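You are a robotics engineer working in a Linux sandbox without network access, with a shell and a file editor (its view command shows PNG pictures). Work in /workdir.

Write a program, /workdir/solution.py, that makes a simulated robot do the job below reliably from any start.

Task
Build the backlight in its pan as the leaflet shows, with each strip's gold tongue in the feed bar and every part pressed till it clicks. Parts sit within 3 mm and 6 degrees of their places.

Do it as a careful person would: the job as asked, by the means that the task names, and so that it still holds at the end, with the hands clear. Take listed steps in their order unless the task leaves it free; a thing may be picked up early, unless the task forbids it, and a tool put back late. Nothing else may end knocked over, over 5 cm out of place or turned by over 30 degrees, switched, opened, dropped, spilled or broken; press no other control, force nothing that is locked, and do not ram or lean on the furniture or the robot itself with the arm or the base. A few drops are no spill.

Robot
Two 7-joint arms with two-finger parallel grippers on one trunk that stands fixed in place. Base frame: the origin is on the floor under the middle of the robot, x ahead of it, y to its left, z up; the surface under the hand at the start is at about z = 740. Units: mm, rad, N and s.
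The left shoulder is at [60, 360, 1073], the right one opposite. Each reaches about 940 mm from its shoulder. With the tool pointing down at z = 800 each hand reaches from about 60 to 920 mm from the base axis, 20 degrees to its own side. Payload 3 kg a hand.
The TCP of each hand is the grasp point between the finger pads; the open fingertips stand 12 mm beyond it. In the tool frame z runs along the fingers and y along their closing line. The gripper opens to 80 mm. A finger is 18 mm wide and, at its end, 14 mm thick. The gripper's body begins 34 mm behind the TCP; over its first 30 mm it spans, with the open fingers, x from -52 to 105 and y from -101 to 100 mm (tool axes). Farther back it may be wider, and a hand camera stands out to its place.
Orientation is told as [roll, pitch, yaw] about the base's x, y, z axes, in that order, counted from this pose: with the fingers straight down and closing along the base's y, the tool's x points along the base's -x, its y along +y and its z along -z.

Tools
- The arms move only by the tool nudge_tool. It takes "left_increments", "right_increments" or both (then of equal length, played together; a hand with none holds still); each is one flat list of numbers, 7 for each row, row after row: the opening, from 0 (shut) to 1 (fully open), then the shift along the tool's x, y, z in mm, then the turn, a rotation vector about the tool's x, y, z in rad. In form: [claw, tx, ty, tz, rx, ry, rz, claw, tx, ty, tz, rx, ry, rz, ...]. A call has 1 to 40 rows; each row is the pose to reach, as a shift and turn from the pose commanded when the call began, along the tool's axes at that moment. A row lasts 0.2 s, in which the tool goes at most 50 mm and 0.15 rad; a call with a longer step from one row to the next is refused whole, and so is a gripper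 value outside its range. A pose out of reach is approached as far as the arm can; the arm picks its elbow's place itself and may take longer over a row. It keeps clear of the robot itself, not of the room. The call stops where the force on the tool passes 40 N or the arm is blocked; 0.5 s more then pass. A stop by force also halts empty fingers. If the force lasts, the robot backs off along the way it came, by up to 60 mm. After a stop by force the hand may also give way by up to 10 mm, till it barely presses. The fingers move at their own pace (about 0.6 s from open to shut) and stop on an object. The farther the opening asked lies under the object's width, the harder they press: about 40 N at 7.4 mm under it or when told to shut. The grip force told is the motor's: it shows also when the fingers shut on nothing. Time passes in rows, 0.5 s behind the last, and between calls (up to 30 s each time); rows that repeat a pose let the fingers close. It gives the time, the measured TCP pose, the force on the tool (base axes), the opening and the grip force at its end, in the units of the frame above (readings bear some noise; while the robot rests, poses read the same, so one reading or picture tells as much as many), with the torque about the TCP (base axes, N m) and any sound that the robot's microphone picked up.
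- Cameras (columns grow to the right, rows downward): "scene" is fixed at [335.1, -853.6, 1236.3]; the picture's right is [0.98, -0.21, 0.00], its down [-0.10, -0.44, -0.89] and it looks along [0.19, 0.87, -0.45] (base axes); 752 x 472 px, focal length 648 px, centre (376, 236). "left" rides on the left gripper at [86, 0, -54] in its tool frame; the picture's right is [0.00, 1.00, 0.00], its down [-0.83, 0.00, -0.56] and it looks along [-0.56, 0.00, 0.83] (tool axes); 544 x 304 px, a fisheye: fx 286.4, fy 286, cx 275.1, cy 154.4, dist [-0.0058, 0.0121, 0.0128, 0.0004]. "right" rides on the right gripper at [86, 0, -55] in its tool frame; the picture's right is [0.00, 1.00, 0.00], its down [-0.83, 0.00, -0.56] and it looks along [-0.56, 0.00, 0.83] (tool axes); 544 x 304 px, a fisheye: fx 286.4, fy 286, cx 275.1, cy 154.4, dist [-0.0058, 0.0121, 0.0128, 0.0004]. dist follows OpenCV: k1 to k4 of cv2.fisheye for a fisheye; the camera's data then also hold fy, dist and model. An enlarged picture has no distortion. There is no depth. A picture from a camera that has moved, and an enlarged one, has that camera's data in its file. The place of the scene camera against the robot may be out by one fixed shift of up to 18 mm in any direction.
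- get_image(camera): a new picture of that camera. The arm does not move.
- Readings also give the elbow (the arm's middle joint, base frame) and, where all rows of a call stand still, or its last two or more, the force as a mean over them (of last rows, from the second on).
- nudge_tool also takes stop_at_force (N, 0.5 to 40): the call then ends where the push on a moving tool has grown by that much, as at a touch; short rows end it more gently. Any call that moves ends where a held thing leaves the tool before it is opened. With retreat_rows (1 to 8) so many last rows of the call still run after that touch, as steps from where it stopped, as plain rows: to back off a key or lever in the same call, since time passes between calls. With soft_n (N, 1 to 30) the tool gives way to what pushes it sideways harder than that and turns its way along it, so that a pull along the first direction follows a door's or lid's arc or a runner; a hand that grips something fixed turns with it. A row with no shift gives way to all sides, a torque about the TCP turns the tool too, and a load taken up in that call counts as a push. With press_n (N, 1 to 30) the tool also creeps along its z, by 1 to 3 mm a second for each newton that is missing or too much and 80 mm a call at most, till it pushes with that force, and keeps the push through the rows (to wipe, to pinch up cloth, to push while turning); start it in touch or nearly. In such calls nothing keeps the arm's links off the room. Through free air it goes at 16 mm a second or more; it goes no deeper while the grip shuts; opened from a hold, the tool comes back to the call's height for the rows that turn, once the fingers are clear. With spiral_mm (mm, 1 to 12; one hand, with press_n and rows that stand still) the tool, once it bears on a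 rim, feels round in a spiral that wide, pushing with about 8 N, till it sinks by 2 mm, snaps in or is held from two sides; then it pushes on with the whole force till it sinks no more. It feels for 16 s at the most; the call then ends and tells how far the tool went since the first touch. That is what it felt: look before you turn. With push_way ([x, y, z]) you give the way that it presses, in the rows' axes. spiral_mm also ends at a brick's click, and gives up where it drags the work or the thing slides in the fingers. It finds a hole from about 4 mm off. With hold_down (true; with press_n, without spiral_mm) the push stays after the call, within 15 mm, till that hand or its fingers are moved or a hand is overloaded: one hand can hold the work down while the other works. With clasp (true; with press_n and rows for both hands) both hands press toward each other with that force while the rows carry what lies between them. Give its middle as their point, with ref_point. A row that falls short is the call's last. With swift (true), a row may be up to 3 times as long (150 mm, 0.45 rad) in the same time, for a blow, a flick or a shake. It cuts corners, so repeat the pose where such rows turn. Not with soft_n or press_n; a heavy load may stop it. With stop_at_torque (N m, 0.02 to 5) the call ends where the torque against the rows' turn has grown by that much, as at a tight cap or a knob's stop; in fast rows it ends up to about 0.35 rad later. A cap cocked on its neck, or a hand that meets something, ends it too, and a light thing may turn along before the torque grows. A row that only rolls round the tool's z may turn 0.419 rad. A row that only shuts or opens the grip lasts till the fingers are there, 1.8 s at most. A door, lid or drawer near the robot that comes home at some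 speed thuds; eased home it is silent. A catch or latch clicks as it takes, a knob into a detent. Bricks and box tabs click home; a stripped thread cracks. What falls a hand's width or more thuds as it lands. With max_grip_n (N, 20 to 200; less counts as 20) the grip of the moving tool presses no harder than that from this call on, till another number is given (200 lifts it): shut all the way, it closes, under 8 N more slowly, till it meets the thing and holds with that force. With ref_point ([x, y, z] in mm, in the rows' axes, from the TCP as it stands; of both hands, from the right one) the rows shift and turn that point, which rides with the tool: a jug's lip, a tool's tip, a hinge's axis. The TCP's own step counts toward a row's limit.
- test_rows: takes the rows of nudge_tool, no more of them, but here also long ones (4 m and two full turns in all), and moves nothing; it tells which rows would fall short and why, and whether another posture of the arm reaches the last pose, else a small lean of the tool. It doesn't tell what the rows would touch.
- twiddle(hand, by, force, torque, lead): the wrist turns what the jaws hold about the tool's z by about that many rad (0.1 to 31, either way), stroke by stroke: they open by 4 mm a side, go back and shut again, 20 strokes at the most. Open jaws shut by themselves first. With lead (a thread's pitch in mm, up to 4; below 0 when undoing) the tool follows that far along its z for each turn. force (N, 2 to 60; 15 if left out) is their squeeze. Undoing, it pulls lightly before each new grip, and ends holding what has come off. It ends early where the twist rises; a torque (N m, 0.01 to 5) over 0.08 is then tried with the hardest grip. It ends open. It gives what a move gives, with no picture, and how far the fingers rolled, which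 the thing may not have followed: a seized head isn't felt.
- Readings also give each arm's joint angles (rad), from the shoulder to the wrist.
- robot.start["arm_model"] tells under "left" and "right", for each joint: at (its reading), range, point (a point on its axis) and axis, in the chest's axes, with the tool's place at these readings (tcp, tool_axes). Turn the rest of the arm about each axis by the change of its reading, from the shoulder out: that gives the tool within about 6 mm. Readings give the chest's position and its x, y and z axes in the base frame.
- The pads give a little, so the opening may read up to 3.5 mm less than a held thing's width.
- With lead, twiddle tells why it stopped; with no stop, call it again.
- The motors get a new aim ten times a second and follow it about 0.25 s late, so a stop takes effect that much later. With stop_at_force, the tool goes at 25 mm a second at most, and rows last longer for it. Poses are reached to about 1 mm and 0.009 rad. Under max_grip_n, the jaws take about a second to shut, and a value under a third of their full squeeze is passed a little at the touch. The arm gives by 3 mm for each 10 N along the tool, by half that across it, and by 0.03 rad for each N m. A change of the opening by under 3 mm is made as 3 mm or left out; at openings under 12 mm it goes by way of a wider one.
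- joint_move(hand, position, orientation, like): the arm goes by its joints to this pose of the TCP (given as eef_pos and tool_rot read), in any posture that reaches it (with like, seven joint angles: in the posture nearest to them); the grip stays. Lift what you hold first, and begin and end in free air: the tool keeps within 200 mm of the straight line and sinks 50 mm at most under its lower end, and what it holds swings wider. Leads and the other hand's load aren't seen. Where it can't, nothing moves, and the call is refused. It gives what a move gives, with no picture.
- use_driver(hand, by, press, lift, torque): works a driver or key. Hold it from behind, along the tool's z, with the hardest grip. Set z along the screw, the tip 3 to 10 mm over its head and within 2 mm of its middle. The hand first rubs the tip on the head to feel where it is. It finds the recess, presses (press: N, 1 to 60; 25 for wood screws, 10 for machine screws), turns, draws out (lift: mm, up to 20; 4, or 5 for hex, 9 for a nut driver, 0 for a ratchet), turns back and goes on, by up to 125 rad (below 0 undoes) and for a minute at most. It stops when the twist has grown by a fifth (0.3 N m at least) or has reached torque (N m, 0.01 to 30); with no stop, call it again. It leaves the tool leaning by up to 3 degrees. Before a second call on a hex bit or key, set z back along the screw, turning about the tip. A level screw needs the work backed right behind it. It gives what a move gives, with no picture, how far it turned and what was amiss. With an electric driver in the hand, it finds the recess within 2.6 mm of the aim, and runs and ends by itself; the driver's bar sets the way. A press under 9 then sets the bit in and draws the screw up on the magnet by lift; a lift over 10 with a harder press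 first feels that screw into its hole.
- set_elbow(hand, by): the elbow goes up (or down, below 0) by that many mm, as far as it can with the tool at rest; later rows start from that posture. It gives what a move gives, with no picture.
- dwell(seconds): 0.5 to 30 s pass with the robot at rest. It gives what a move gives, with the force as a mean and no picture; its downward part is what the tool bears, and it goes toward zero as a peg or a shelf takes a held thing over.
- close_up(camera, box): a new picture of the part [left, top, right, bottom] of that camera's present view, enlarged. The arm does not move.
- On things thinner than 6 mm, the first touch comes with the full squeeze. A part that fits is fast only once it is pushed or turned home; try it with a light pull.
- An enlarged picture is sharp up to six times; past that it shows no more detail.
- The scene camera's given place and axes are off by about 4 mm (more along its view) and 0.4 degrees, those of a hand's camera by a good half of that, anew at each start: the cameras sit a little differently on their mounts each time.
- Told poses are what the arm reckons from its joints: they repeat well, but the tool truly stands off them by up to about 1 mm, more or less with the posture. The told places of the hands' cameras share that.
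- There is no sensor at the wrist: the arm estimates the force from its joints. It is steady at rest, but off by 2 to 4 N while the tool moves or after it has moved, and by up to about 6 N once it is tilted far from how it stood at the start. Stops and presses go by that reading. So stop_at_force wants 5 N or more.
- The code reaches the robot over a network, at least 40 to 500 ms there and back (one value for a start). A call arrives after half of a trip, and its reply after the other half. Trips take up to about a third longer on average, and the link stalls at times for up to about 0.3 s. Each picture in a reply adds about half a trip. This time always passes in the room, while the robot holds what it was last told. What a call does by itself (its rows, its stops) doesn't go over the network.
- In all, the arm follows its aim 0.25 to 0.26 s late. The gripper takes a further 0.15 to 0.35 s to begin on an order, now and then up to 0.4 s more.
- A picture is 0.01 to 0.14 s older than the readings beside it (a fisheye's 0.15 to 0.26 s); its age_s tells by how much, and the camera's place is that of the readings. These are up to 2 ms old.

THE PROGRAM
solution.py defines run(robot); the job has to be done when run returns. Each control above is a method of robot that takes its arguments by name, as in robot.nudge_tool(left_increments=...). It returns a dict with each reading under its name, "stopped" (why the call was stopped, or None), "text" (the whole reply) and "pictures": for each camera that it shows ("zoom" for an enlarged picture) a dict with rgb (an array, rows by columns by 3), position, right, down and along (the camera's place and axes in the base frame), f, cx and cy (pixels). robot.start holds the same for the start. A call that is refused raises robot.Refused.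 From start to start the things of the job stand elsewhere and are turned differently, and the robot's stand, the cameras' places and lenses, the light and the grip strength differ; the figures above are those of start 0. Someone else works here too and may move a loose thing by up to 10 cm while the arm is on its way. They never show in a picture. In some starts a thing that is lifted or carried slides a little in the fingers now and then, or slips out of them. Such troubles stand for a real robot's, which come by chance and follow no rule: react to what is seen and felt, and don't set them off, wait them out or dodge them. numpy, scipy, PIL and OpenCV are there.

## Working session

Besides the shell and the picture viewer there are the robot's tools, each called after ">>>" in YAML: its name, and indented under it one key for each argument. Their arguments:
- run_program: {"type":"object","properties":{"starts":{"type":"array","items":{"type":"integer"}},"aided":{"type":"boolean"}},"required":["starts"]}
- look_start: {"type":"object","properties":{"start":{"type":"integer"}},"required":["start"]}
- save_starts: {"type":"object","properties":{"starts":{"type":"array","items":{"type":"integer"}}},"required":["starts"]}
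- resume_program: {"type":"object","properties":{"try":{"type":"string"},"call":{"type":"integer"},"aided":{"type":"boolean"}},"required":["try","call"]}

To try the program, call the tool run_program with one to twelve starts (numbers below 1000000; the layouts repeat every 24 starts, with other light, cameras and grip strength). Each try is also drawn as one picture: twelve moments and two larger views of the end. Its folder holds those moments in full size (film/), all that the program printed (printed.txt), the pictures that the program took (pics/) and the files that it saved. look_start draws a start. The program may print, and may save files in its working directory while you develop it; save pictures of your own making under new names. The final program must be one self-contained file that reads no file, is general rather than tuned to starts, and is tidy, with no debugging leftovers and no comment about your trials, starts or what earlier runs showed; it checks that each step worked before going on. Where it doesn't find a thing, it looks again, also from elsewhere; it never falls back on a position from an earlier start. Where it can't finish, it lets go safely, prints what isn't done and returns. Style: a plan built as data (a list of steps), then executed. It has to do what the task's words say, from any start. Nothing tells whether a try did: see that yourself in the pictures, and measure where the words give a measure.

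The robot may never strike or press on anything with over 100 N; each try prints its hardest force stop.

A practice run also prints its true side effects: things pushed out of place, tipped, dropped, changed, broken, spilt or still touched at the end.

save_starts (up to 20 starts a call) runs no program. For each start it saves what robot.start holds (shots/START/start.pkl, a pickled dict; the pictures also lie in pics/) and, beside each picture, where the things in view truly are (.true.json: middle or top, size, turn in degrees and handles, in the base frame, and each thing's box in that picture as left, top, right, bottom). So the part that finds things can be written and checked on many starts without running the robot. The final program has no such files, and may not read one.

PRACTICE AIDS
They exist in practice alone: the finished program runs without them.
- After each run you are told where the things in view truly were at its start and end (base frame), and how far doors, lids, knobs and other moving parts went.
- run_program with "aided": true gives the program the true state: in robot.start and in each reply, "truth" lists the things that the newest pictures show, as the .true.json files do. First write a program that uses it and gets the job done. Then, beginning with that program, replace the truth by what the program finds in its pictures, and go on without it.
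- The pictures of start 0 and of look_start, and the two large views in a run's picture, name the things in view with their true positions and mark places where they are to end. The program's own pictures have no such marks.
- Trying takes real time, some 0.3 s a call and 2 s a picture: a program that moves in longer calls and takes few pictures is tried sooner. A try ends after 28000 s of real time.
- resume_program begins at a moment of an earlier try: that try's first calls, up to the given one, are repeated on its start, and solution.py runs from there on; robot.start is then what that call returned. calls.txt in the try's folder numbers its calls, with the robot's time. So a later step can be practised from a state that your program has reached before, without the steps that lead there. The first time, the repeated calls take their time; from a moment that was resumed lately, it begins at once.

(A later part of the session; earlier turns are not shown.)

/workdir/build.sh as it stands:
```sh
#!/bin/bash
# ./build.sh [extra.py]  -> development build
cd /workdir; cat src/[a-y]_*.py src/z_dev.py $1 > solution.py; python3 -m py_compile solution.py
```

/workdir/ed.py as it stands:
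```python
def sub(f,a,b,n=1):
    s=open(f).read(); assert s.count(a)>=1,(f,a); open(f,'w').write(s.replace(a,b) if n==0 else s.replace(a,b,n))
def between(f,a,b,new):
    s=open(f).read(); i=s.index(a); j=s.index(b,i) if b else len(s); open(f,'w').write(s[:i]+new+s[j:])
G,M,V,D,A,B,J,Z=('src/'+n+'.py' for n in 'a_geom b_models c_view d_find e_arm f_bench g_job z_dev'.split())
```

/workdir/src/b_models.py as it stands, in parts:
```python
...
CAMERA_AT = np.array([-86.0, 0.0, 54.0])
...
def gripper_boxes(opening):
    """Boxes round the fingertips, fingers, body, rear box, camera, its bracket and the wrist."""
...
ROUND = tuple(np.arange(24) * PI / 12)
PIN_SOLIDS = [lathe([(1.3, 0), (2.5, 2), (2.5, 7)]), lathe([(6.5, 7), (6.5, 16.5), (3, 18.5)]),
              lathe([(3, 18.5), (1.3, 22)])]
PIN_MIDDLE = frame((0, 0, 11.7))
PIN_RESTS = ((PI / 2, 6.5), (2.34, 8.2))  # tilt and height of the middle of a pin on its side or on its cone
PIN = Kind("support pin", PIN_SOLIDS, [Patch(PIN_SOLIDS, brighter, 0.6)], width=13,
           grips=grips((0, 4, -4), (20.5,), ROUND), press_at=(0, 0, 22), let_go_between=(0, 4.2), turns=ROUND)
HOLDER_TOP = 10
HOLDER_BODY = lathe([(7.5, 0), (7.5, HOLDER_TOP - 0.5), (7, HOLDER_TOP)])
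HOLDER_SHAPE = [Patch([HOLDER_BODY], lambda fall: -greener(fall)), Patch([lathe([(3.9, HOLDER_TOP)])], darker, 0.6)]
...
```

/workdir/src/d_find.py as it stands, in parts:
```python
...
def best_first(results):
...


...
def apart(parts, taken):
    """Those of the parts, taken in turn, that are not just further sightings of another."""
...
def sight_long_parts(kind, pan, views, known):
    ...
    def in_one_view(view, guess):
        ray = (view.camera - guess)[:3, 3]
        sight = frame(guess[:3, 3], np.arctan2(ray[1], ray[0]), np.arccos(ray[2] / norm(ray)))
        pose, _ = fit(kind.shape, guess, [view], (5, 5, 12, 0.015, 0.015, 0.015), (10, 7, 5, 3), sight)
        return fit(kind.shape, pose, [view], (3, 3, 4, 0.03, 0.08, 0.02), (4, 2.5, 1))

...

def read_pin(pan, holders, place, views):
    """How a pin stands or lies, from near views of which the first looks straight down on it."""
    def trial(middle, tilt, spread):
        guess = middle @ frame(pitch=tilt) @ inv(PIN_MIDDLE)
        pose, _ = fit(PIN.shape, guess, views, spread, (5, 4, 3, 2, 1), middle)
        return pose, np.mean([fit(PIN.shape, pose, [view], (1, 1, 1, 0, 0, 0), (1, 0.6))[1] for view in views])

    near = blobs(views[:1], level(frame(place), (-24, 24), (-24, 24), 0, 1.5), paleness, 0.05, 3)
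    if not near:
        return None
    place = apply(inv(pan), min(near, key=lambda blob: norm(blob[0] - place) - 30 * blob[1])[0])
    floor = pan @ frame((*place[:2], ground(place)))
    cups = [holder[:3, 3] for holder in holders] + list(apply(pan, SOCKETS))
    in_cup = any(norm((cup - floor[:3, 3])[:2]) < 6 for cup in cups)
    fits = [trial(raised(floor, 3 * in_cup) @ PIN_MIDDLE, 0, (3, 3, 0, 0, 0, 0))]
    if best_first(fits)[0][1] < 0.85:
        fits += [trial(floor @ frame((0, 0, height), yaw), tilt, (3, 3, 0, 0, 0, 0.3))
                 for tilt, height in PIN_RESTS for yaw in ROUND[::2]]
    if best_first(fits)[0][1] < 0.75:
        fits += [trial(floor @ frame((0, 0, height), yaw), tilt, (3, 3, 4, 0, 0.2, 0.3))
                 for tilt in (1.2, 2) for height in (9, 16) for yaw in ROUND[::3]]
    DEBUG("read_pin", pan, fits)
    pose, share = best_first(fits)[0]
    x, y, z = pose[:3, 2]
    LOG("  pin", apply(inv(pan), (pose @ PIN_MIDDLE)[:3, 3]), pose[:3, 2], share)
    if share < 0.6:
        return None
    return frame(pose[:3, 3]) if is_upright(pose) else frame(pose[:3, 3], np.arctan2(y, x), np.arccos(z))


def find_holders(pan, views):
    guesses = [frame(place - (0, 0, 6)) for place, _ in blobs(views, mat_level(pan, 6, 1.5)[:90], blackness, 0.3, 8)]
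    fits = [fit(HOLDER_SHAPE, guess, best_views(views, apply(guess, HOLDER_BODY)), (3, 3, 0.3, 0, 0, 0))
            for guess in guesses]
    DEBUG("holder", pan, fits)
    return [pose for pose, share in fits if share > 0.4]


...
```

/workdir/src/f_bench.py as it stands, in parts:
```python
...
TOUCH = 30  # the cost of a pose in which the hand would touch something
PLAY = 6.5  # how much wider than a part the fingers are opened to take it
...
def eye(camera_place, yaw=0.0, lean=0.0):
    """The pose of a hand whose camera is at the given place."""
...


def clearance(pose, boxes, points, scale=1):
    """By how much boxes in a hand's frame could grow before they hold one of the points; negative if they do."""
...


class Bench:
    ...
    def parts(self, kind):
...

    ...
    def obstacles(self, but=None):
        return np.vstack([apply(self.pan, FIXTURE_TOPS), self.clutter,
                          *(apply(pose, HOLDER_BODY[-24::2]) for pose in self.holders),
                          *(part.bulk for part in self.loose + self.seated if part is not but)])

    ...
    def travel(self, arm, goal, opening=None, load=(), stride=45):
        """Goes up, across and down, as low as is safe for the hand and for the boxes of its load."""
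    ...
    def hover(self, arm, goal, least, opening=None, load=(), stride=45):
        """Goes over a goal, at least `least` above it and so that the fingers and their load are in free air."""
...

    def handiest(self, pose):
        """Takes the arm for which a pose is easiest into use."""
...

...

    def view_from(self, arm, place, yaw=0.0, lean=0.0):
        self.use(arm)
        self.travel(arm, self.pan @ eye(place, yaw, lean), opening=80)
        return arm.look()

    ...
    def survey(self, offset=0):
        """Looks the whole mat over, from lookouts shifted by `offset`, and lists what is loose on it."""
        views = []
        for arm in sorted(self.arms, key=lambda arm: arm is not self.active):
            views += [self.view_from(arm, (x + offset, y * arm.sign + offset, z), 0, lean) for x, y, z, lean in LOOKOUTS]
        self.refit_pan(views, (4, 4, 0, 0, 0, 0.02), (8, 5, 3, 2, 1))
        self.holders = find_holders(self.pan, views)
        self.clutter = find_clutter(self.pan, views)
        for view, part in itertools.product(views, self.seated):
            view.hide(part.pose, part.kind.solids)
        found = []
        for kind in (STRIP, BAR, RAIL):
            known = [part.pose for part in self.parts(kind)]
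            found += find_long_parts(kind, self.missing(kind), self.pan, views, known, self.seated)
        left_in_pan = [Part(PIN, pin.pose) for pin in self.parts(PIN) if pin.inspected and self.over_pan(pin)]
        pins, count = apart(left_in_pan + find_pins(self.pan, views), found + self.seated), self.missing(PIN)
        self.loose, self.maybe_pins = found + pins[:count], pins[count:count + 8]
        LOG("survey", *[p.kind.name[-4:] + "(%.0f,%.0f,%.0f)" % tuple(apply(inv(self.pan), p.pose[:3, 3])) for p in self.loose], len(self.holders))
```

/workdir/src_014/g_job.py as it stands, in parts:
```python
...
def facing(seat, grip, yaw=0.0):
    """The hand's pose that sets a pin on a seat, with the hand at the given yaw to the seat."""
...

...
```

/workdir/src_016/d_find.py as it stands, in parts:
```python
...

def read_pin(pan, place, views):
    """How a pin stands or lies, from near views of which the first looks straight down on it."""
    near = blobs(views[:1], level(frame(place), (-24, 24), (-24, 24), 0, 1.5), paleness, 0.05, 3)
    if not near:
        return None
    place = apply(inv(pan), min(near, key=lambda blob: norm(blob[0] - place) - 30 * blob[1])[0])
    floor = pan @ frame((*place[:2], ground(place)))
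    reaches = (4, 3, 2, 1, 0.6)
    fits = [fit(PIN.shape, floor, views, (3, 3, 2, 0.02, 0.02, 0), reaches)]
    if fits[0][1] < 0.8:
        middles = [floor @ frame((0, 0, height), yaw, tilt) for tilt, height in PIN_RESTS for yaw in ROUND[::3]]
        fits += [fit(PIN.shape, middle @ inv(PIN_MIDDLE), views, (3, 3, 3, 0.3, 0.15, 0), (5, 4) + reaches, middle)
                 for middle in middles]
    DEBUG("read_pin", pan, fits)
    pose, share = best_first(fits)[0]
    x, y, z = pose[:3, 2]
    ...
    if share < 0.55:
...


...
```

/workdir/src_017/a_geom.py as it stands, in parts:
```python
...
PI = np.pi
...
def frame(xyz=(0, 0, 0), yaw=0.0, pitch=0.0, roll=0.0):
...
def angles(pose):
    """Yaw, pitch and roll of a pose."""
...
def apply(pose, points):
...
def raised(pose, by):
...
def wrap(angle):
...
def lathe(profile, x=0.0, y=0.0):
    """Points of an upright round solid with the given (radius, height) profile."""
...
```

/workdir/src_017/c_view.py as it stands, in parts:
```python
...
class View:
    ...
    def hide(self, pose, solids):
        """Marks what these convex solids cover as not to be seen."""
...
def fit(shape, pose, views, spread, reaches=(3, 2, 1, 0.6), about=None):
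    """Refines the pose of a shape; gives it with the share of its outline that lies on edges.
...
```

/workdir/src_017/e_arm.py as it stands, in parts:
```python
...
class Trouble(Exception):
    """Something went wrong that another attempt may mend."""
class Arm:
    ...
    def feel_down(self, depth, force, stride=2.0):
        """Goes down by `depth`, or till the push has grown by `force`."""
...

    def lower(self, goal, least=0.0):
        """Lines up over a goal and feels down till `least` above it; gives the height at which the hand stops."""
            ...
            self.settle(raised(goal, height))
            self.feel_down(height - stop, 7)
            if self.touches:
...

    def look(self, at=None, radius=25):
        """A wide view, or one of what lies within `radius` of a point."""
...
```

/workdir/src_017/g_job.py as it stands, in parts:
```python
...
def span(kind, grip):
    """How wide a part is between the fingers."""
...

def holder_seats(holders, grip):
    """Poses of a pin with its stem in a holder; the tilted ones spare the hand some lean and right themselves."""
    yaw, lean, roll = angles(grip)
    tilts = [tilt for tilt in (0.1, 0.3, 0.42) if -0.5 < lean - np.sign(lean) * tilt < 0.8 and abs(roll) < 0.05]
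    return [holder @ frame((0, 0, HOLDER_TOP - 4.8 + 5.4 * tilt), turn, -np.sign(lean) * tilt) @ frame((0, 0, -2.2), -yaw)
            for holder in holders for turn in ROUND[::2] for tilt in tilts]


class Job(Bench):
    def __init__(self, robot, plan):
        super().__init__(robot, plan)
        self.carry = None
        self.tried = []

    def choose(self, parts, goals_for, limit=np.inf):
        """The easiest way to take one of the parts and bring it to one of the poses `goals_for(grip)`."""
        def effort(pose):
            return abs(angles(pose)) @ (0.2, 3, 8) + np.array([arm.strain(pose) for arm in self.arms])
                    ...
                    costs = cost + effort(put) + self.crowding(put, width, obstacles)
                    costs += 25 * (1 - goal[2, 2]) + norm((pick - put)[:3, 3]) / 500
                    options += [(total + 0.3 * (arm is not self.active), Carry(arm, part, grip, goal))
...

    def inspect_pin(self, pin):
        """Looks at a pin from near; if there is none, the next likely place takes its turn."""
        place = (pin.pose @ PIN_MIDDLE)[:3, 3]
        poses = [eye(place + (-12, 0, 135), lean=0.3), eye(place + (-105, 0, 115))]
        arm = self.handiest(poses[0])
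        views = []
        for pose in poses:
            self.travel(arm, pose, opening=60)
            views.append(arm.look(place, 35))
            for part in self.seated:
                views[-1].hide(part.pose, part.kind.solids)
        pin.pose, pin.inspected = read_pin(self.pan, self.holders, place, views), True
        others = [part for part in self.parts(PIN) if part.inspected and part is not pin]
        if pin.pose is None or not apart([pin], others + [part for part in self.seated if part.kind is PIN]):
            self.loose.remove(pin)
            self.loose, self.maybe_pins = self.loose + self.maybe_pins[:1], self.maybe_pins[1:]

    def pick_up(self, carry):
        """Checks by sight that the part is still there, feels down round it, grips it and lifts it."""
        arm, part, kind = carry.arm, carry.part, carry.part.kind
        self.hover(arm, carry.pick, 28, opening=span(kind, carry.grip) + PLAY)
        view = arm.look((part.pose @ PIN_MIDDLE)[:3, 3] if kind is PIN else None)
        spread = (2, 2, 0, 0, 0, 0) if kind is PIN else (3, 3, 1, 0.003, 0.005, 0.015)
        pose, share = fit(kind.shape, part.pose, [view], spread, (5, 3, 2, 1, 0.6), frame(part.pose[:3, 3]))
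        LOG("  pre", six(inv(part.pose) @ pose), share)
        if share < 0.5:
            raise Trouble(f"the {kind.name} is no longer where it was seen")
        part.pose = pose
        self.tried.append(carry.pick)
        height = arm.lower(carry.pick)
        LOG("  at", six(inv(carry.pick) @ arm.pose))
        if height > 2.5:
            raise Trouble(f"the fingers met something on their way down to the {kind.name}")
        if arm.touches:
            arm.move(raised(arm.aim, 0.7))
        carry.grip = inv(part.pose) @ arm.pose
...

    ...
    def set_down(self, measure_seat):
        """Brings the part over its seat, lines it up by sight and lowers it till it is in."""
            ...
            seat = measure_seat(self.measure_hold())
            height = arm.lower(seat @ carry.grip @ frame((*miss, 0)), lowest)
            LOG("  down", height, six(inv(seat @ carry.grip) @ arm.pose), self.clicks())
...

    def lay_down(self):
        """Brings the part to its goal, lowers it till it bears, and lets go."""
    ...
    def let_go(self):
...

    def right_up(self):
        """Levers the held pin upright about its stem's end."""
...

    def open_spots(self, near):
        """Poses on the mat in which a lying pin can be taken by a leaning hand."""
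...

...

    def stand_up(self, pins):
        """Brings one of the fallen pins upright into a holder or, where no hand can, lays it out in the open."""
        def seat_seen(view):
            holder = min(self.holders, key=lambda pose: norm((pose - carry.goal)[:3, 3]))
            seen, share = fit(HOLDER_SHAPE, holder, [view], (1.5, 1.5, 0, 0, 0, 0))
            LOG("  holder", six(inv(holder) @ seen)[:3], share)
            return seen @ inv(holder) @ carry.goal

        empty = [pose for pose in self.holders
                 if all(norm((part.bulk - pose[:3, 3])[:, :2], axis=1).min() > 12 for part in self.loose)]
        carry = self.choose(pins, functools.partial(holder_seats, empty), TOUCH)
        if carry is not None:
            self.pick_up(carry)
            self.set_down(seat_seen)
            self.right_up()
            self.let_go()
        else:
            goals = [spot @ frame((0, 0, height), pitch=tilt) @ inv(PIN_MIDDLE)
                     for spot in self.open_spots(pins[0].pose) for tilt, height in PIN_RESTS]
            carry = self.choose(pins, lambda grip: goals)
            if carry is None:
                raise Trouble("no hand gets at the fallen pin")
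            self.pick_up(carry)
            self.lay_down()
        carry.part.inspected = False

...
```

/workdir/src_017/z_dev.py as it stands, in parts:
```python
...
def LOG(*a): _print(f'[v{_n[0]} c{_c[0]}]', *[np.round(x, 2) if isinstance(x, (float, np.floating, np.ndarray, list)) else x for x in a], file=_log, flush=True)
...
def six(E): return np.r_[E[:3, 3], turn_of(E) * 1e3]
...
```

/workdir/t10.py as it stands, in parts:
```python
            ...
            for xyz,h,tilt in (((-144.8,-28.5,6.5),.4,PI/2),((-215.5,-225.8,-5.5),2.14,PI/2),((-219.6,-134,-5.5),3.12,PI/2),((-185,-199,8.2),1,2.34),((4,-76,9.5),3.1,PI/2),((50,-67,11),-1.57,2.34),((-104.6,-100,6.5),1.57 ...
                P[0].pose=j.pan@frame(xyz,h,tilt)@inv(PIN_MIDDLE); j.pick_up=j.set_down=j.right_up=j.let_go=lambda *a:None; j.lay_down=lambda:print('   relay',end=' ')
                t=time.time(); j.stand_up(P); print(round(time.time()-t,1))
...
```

```bash
cd /workdir && export OMP_NUM_THREADS=1 OPENBLAS_NUM_THREADS=1; python3 - <<'E'
from ed import *
# pins: either height, no need to know the cups
sub(D,"def read_pin(pan, holders, place, views):","def read_pin(pan, place, views):")
between(D,"    cups = [holder","    if best_first(fits)[0][1] < 0.85:",'''    fits = [trial(raised(floor, height) @ PIN_MIDDLE, 0, (3, 3, 0, 0, 0, 0)) for height in (0, HOLDER_TOP - STEM)]
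''')
sub(D,"return [pose for pose, share in fits if share > 0.4]","return [inv(pan) @ pose for pose, share in fits if share > 0.5]")
sub(D,'''def find_holders(pan, views):
''','''def find_holders(pan, views):
    """The poses, in the pan's frame, of the black cups that hold a pin upright."""
''')
sub(M,"PIN_SOLIDS = [lathe([(1.3, 0), (2.5, 2), (2.5, 7)]), lathe([(6.5, 7), (6.5, 16.5), (3, 18.5)]),","STEM = 7\nPIN_SOLIDS = [lathe([(1.3, 0), (2.5, 2), (2.5, STEM)]), lathe([(6.5, STEM), (6.5, 16.5), (3, 18.5)]),")
sub(B,"*(apply(pose, HOLDER_BODY[-24::2])","*(apply(self.pan @ pose, HOLDER_BODY[-24::2])")
sub(B,"self.holders = find_holders(self.pan, views)","self.holders = max(self.holders, find_holders(self.pan, views), key=len)")
sub(B,'''    def view_from(self, arm, place, yaw=0.0, lean=0.0):
''','''    def near_view(self, arm, pose, place):
        """A view of a place from a pose of the hand, or from as far above it as the things round about demand."""
        obstacles = self.obstacles()
        while clearance(pose, gripper_boxes(60), obstacles) < 12:
            pose = raised(pose, 6)
        self.travel(arm, pose, opening=60)
        view = arm.look(place, 35)
        for part in self.seated:
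            view.hide(part.pose, part.kind.solids)
        return view

    def view_from(self, arm, place, yaw=0.0, lean=0.0):
''')
sub(A,"def lower(self, goal, least=0.0):","def lower(self, goal, least=0.0, force=7):")
sub(A,"self.feel_down(height - stop, 7)","self.feel_down(height - stop, force)")
between(J,"def holder_seats(","class Job(",'''def holder_seats(holders, grip):
    """Poses of a pin with its stem in a holder; the tilted ones spare the hand some lean and right themselves."""
    yaw, lean, roll = angles(grip)
    tilts = [tilt for tilt in (0.1, 0.25, 0.4) if -0.7 < lean - np.sign(lean) * tilt < 0.8 and abs(roll) < 0.05]
    return [holder @ frame((0, 0, HOLDER_TOP - STEM + 2.2 + 5.4 * tilt), turn, -np.sign(lean) * tilt)
            @ frame((0, 0, -2.2), -yaw) for holder in holders for turn in ROUND[::2] for tilt in tilts]


def lying_poses(spots, grip):
    """Poses of a pin laid on spots with the hand square to them, since the fingers square the pin up."""
    rests = [frame((0, 0, height), pitch=tilt) @ inv(PIN_MIDDLE) for tilt, height in PIN_RESTS]
    rest = max(rests, key=lambda pose: (pose @ grip)[2, 2])
    skew = (angles(rest @ grip)[0] + PI / 4) % (PI / 2) - PI / 4
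    return [spot @ frame(yaw=-skew) @ rest for spot in spots]


''')
sub(J,"costs += 25 * (1 - goal[2, 2]) + norm","costs += 60 * (1 - goal[2, 2]) * (goal[2, 2] > 0.5) + norm")
between(J,"    def inspect_pin(","        self.tried.append(carry.pick)",'''    def inspect_pin(self, pin):
        """Looks at a pin from near and strikes it off if there is none; after the last, less likely places follow."""
        place = (pin.pose @ PIN_MIDDLE)[:3, 3]
        poses = [eye(place + (-12, 0, 135), lean=0.3), eye(place + (-105, 0, 115))]
        arm = self.handiest(poses[0])
        pin.pose, pin.inspected = read_pin(self.pan, place, [self.near_view(arm, pose, place) for pose in poses]), True
        others = [part for part in self.parts(PIN) if part.inspected and part is not pin]
        if pin.pose is None or not apart([pin], others + [part for part in self.seated if part.kind is PIN]):
            self.loose.remove(pin)
            if self.maybe_pins and not self.parts(PIN):
                self.loose.append(self.maybe_pins.pop(0))

    def check_place(self, carry):
        """Sees from just above whether a part is still there and where exactly, unless something hides it."""
        part, kind = carry.part, carry.part.kind
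        middle = (part.pose @ PIN_MIDDLE)[:3, 3] if kind is PIN else None
        if kind is PIN:
            sight = facing(middle, apply(carry.arm.pose, CAMERA_AT))
            if clearance(sight, [((-40, 4), (-5, 5), (5, 100))], self.obstacles(but=part)) < 0:
                return
        spread = (2, 2, 0, 0, 0, 0) if kind is PIN else (3, 3, 1, 0.003, 0.005, 0.015)
        pose, share = fit(kind.shape, part.pose, [carry.arm.look(middle)], spread, (5, 3, 2, 1, 0.6),
                          frame(part.pose[:3, 3]))
        LOG("  pre", six(inv(part.pose) @ pose), share)
        if share < 0.5:
            raise Trouble(f"the {kind.name} is no longer where it was seen")
        part.pose = pose

    def pick_up(self, carry):
        """Feels down round a part with the fingers a little wider than it, grips it and lifts it."""
        arm, part, kind = carry.arm, carry.part, carry.part.kind
        self.hover(arm, carry.pick, 28, opening=span(kind, carry.grip) + PLAY)
        self.check_place(carry)
        self.maybe_pins = []
''')
sub(J,"@ frame((*miss, 0)), lowest)","@ frame((*miss, 0)), lowest, force=10)")
between(J,"    def right_up(","    def open_spots(","")
between(J,"        def seat_seen(view):","        carry.part.inspected = False",'''        def seat_seen(view):
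            holder = min(empty, key=lambda pose: norm((pose - carry.goal)[:3, 3]))
            seen, share = fit(HOLDER_SHAPE, holder, [view], (1, 1.5, 1, 0, 0, 0))
            LOG("  holder", six(inv(holder) @ seen)[:3], share, np.arccos(carry.goal[2, 2]))
            return seen @ inv(holder) @ carry.goal if share > 0.4 else carry.goal

        empty = [pose for pose in (self.pan @ holder for holder in self.holders)
                 if all(norm((part.bulk - pose[:3, 3])[:, :2], axis=1).min() > 12 for part in self.loose)]
        carry = self.choose(pins, functools.partial(holder_seats, empty), TOUCH)
        if carry is not None:
            self.pick_up(carry)
            self.set_down(seat_seen)
            self.let_go()
        else:
            carry = self.choose(pins, functools.partial(lying_poses, self.open_spots(pins[0].pose)))
            if carry is None:
                raise Trouble("no hand gets at the fallen pin")
            self.pick_up(carry)
            self.lay_down()
''')
sub(D,'''        ray = (view.camera - guess)[:3, 3]
        sight = frame(guess[:3, 3], np.arctan2(ray[1], ray[0]), np.arccos(ray[2] / norm(ray)))
''','''        sight = facing(guess[:3, 3], view.camera[:3, 3])
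''')
E
sed -n 1,83p src/a_geom.py
```

```text
"""Builds the backlight in its pan: feed bar, four light strips, five support pins, two end rails.

Each hand first calibrates its camera on its own finger pads and on the pan. Then, for each step
of the plan, a part is found, gripped, measured in the fingers, set on its seat and pressed till
its click is heard. Poses are 4 x 4 matrices; units are mm, rad and N.
"""
import copy
import functools
import itertools
from dataclasses import dataclass, replace

import cv2
import numpy as np
from numpy.linalg import inv, norm
from scipy import ndimage
from scipy.linalg import block_diag
from scipy.spatial import cKDTree
from scipy.spatial.transform import Rotation

PI = np.pi


# ---------------------------------------------------------------- geometry

def frame(xyz=(0, 0, 0), yaw=0.0, pitch=0.0, roll=0.0):
    pose = np.eye(4)
    pose[:3, :3] = Rotation.from_euler("xyz", [roll, pitch, yaw]).as_matrix()
    pose[:3, 3] = xyz
    return pose


def twist(six):
    """The pose made of a shift and a rotation vector."""
    pose = np.eye(4)
    pose[:3, :3] = cv2.Rodrigues(np.array(six[3:], float))[0]
    pose[:3, 3] = six[:3]
    return pose


def turn_of(pose):
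    return Rotation.from_matrix(pose[:3, :3]).as_rotvec()


def angles(pose):
    """Yaw, pitch and roll of a pose."""
    return np.array([np.arctan2(pose[1, 0], pose[0, 0]), -np.arcsin(np.clip(pose[2, 0], -1, 1)),
                     np.arctan2(pose[2, 1], pose[2, 2])])


def apply(pose, points):
    return np.asarray(points, float) @ pose[:3, :3].T + pose[:3, 3]


def shifted(pose, by):
    pose = pose.copy()
    pose[:3, 3] += by
    return pose


def raised(pose, by):
    return shifted(pose, (0, 0, by))


def wrap(angle):
    return (angle + PI) % (2 * PI) - PI


def box(xs, ys, zs):
    """The corners of a box."""
    return np.array(list(itertools.product(xs, ys, zs)), float)


def lathe(profile, x=0.0, y=0.0):
    """Points of an upright round solid with the given (radius, height) profile."""
    turn = np.arange(24) * PI / 12
    return np.vstack([np.c_[x + r * np.cos(turn), y + r * np.sin(turn), np.full(24, z)] for r, z in profile])


def block(xs, ys, zs, step=2.5):
    """Points that fill a box."""
    return box(*(np.linspace(a, b, int(np.ceil((b - a) / step)) + 1) for a, b in (xs, ys, zs)))
```

```bash
cd /workdir && export OMP_NUM_THREADS=1 OPENBLAS_NUM_THREADS=1; python3 - <<'E'
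from ed import *
sub(G,'''def twist(six):''','''def facing(place, target):
    """The frame at a place whose z points at a target."""
    ray = target - place
    return frame(place, np.arctan2(ray[1], ray[0]), np.arccos(ray[2] / norm(ray)))


def twist(six):''')
sub(J,"((-40, 4), (-5, 5), (5, 100))","((-15, 4), (-5, 5), (10, 100))")
between(J,"    rest = max(rests","\n\nclass Job(",'''    skews = [wrap(4 * angles(rest @ grip)[0]) / 4 for rest in rests]
    return [spot @ frame(yaw=-skew) @ rest for spot in spots for rest, skew in zip(rests, skews)]
''')
sub(J,"costs += 60 * (1 - goal[2, 2]) * (goal[2, 2] > 0.5) + norm","costs += 12 * np.arccos(min(goal[2, 2], 1)) + norm")
E
sed -i 's/j.right_up=//' t10.py; python3 t10.py 017_13 017_2 017_23 | cut -c1-150 | sed 's/  */ /g'
```

```text
 pan [-0.02 -0.21 0. 0. 0. 3.16] 0.7
survey trip(4,194,13) trip(4,240,13) trip(4,-194,13) trip(4,286,13) bar(-166,131,13) rail(2,-242,0) rail(2,-289,0) pin(-132,-286,0) pin(-142,-250,0
 option 6.5 left [0. 7.2] [-166.05 130.89 20.11 -1.57 -0. ] [ 0. 126. 15.1 0. -0. ]
 option 9.04 right [0. 5.2] [ 3.94 -194.23 18.11 0. -0. ] [72. -2. 16.7 1.57 -0. ]
 option 6.07 left [27. 5.2] [-22.57 286.2 18.09 0. 0. ] [24. 25. 16.7 -1.57 -0. ]
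 option 4.14 left [27. 5.2] [ 31.26 240.17 17.89 -3.14 -0. ] [-24. 25. 16.7 -1.57 -0. ]
 option 7.4 left [0. 5.2] [ 4.17 194.24 17.92 0. 0. ] [-72. -2. 16.7 -1.57 -0. ]
 option 2.31 right [ 0. 20.5] [-141. -59.5 20.8 0. -0. ] [48. 75. 25.3 0. -0. ]
 option 0.61 right [ 0. 20.5] [-142.5 -250. 20.8 0.52 -0. ] [ 48. -85. 25.3 0. -0. ]
 option 0.5 right [ 0. 20.5] [-171. -2.5 20.8 -0.79 -0. ] [ 0. -5. 25.3 0. -0. ]
 option 1.48 right [ 0. 20.5] [-132. -286. 20.8 0.52 -0. ] [-48. 75. 25.3 0. -0. ]
 option 21.05 right [-6.7 11.7] [-144.8 -28.5 13.2 -2.74 -0. ] [-160. 245. 13.2 1.57 0. ]
 relay 1.2
 option 28.22 right [-6.7 14.88] [-219.9 -224.83 1.2 -0.21 -0. ] [-160. -260.5 13.2 -1.57 0. ]
 relay 1.3
 option 11.01 right [-9.31 15.54] [-223.44 -133.92 3.81 3.12 0.85] [-171.46 -127.14 21.92 -0. -0.47]
0.4
 option 37.44 right [-6.38 10.95] [-184.79 -194.51 13.3 -1.62 0. ] [-160. -260.5 13.3 -1.57 0. ]
 relay 1.4
 option 20.91 right [-6.7 16.2] [ -0.5 -75.81 16.2 -0.04 -0. ] [-145. 240.5 13.2 1.57 0. ]
 relay 1.4
 option 93.96 right [-3.67 8.15] [ 50. -67. 16.1 2.1 0. ] [-145. 245. 13.3 1.57 -0. ]
 relay 1.2
 option 62.42 right [-6.7 11.7] [-104.6 -100. 13.2 -1.57 0. ] [-145. -265. 13.2 -1.57 0. ]
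 relay 1.5
 option 25.6 right [-6.7 11.7] [-175. 240. 13.2 -2.68 0. ] [-175. 275. 13.2 1.57 0. ]
 relay 1.3
 option 2.33 right [-12. 14.] [ -9.9 -242.34 14. 0. -0. ] [-12. 151.5 32. 0. -0. ]
 option 2.28 right [-40. 14.] [ -37.87 -288.44 14. 0. -0. ] [ -40. -151.5 32. 0. -0. ]
 pan [-0.08 0. 0. 0. 0. 0.13] 0.81
survey trip(4,-194,12) trip(4,194,12) trip(4,240,12) trip(4,286,12) bar(-166,130,12) rail(2,-242,0) rail(80,-279,0) pin(-124,-154,0) pin(-135,-54,0
 option 6.47 right [0. 7.2] [-165.57 129.91 19.11 1.57 -0. ] [ 0. 126. 15.1 0. -0. ]
 option 7.47 left [0. 5.2] [ 4.2 286.22 17.45 -0. 0. ] [72. -2. 16.7 -1.57 -0. ]
 option 3.5 left [27. 5.2] [ 31.26 240.15 17.53 -3.14 -0. ] [24. 25. 16.7 -1.57 -0. ]
 option 3.7 left [27. 5.2] [-22.78 194.17 17.64 -0. 0. ] [-24. 25. 16.7 -1.57 -0. ]
 option 7.74 right [0. 5.2] [ 4.25 -193.94 17.44 0. 0. ] [-72. -2. 16.7 1.57 -0. ]
 option 0.45 right [ 0. 20.5] [-135. -53.5 20.8 0. -0. ] [48. 75. 25.3 0. -0. ]
1.582930088043213
 option 0.37 right [ 0. 20.5] [-124.5 -154. 20.8 0. -0. ] [ 48. -85. 25.3 0. -0. ]
 option 0.48 right [ 0. 20.5] [-196.5 81.5 20.8 -0.26 -0. ] [ 0. -5. 25.3 0. -0. ]
 option 0.76 right [ 0. 20.5] [-109.5 -271. 20.8 0.26 -0. ] [-48. 75. 25.3 0. -0. ]
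 option 20.72 right [-6.7 11.7] [-144.8 -28.5 13.2 -2.74 -0. ] [-145. -265. 13.2 -1.57 0. ]
 relay 1.4
 option 31.57 right [-6.7 14.88] [-219.9 -224.83 1.2 -0.22 0. ] [-145. -260.5 13.2 -1.57 0. ]
 relay 1.4
 option 21.01 right [-9.31 15.54] [-223.44 -133.92 3.81 3.12 0.85] [-171.61 -35.21 21.93 0. -0.47]
0.4
 option 37.82 right [-3.67 8.15] [-185. -199. 13.3 -1.36 0. ] [-145. -265. 13.3 -1.57 0. ]
 relay 1.5
 option 20.72 right [-6.7 16.2] [ -0.5 -75.81 16.2 -0.04 0. ] [-145. -260.5 13.2 -1.57 0. ]
 relay 1.2
 option 93.65 right [-3.67 8.15] [ 50. -67. 16.1 2.1 0. ] [-145. -265. 13.3 -1.57 -0. ]
 relay 1.3
 option 62.48 right [-6.7 11.7] [-104.6 -100. 13.2 1.57 -0. ] [-130. -280. 13.2 1.57 -0. ]
 relay 1.5
 option 26.73 left [-6.7 11.7] [-175. 240. 13.2 0.46 -0. ] [-130. 275. 13.2 -1.57 -0. ]
 relay 1.3
 option 1.7 right [-12. 14.] [ -9.86 -241.76 14. 0. -0. ] [-12. 151.5 32. 0. -0. ]
 option 0.92 right [-12. 14.] [ 68.08 -279.92 14. 0.07 -0. ] [ -12. -151.5 32. 0. -0. ]
 pan [ 0.1 -0.19 0. 0. 0. 0.78] 0.84
survey trip(4,-194,12) trip(4,194,12) trip(4,240,12) trip(4,286,12) bar(-166,130,13) rail(2,-242,0) rail(2,-288,0) pin(-134,52,0) pin(-156,-277,0) 
 option 6.53 left [0. 7.2] [-165.91 130.09 19.82 -1.57 -0.01] [ 0. 126. 15.1 0. -0. ]
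 option 7.4 right [0. 5.2] [ 4.04 240.04 17.11 0. 0. ] [72. -2. 16.7 1.57 -0. ]
 option 3.85 left [27. 5.2] [-23. 286.18 16.74 0. -0. ] [24. 25. 16.7 -1.57 -0. ]
 option 4.01 left [27. 5.2] [-22.96 194.03 17.27 0. 0. ] [-24. 25. 16.7 -1.57 -0. ]
 option 7.77 right [0. 5.2] [ 4.26 -193.91 17.2 0. -0. ] [-72. -2. 16.7 1.57 -0. ]
 option 0.37 right [ 0. 20.5] [-133.5 51.5 20.8 0. -0. ] [48. 75. 25.3 0. -0. ]
 option 0.53 right [ 0. 20.5] [-202.5 -175. 20.8 0. -0. ] [ 48. -85. 25.3 0. -0. ]
 option 0.82 right [ 0. 20.5] [-172.5 -152.5 20.8 1.83 -0. ] [ 0. -5. 25.3 0. -0. ]
 option 1.61 right [ 0. 20.5] [-156. -277. 20.8 0.79 -0. ] [-48. 75. 25.3 0. -0. ]
 option 20.34 right [-6.7 11.7] [-144.8 -28.5 13.2 -2.74 0. ] [-160. -265. 13.2 -1.57 0. ]
 relay 1.2
 option 27.77 right [-6.7 14.88] [-219.9 -224.83 1.2 -0.21 -0. ] [-160. -260.5 13.2 -1.57 0. ]
 relay 1.1
 option 17.46 right [-9.31 15.54] [-223.44 -133.92 3.81 3.12 0.85] [-171.41 -80.68 21.69 -0. -0.47]
0.4
 option 35.65 right [-3.67 8.15] [-185. -199. 13.3 -1.35 0. ] [-160. -265. 13.3 -1.57 0. ]
 relay 1.1
 option 20.13 right [-6.7 16.2] [ -0.5 -75.81 16.2 -0.04 -0. ] [-145. -260.5 13.2 -1.57 0. ]
 relay 1.5
 option 93.13 right [-3.67 8.15] [ 50. -67. 16.1 2.1 0. ] [-145. -265. 13.3 -1.57 -0. ]
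 relay 1.4
 option 61.47 right [-6.7 11.7] [-104.6 -100. 13.2 -1.57 -0. ] [-145. -265. 13.2 -1.57 0. ]
 relay 1.2
 option 22.64 right [-6.7 11.7] [-175. 240. 13.2 0.46 -0. ] [-160. 140. 13.2 1.57 -0. ]
 relay 1.0
 option 1.39 right [-12. 14.] [ -9.92 -241.64 14. 0. -0. ] [-12. 151.5 32. 0. -0. ]
 option 5.55 right [-40. 14.] [ -37.91 -287.53 14. 0. -0. ] [ -40. -151.5 32. 0. -0. ]
```

```bash
cd /workdir && ./build.sh
cat stats.py
```

```text
import re,sys,glob,numpy as np,collections
np.set_printoptions(precision=2,suppress=True,linewidth=200)
D=collections.defaultdict(list)
for f in sorted(f for a in sys.argv[1:] for f in glob.glob(f'runs/{a}*/log.txt')):
    k=None
    for l in open(f):
        m=re.match(r'\[(v\d+) c\d+\] +(\w+) (.*)',l)
        if not m: continue
        if l.rstrip().endswith('of the pan'): k=m[3].split()[0]
        if m[2] in('pre','hold','pan','down','settled','press','gripped'):
            v=[float(x) for x in re.findall(r'-?\d+\.?\d*',m[3])]; D[k,m[2]].append(v)
            if m[2]=='hold' and (abs(v[0])>1.6 or abs(v[2])>.9 or abs(v[4])>22 or v[6]<.45): print(f[5:-8],k,' '.join(l.split()))
for key,v in sorted(D.items(),key=lambda r:r[0][::-1]):
    v=np.array(v); c={'pre':[0,1,2,6],'hold':[0,2,4,6],'pan':[0,1,2,6],'down':[0,1,2],'settled':[0,1,5],'press':[0,1],'gripped':[0]}[key[1]]; v=v[:,c]
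    print(*key,len(v),v.mean(0),v.std(0),v.min(0)[-1],v.max(0)[-1])
```

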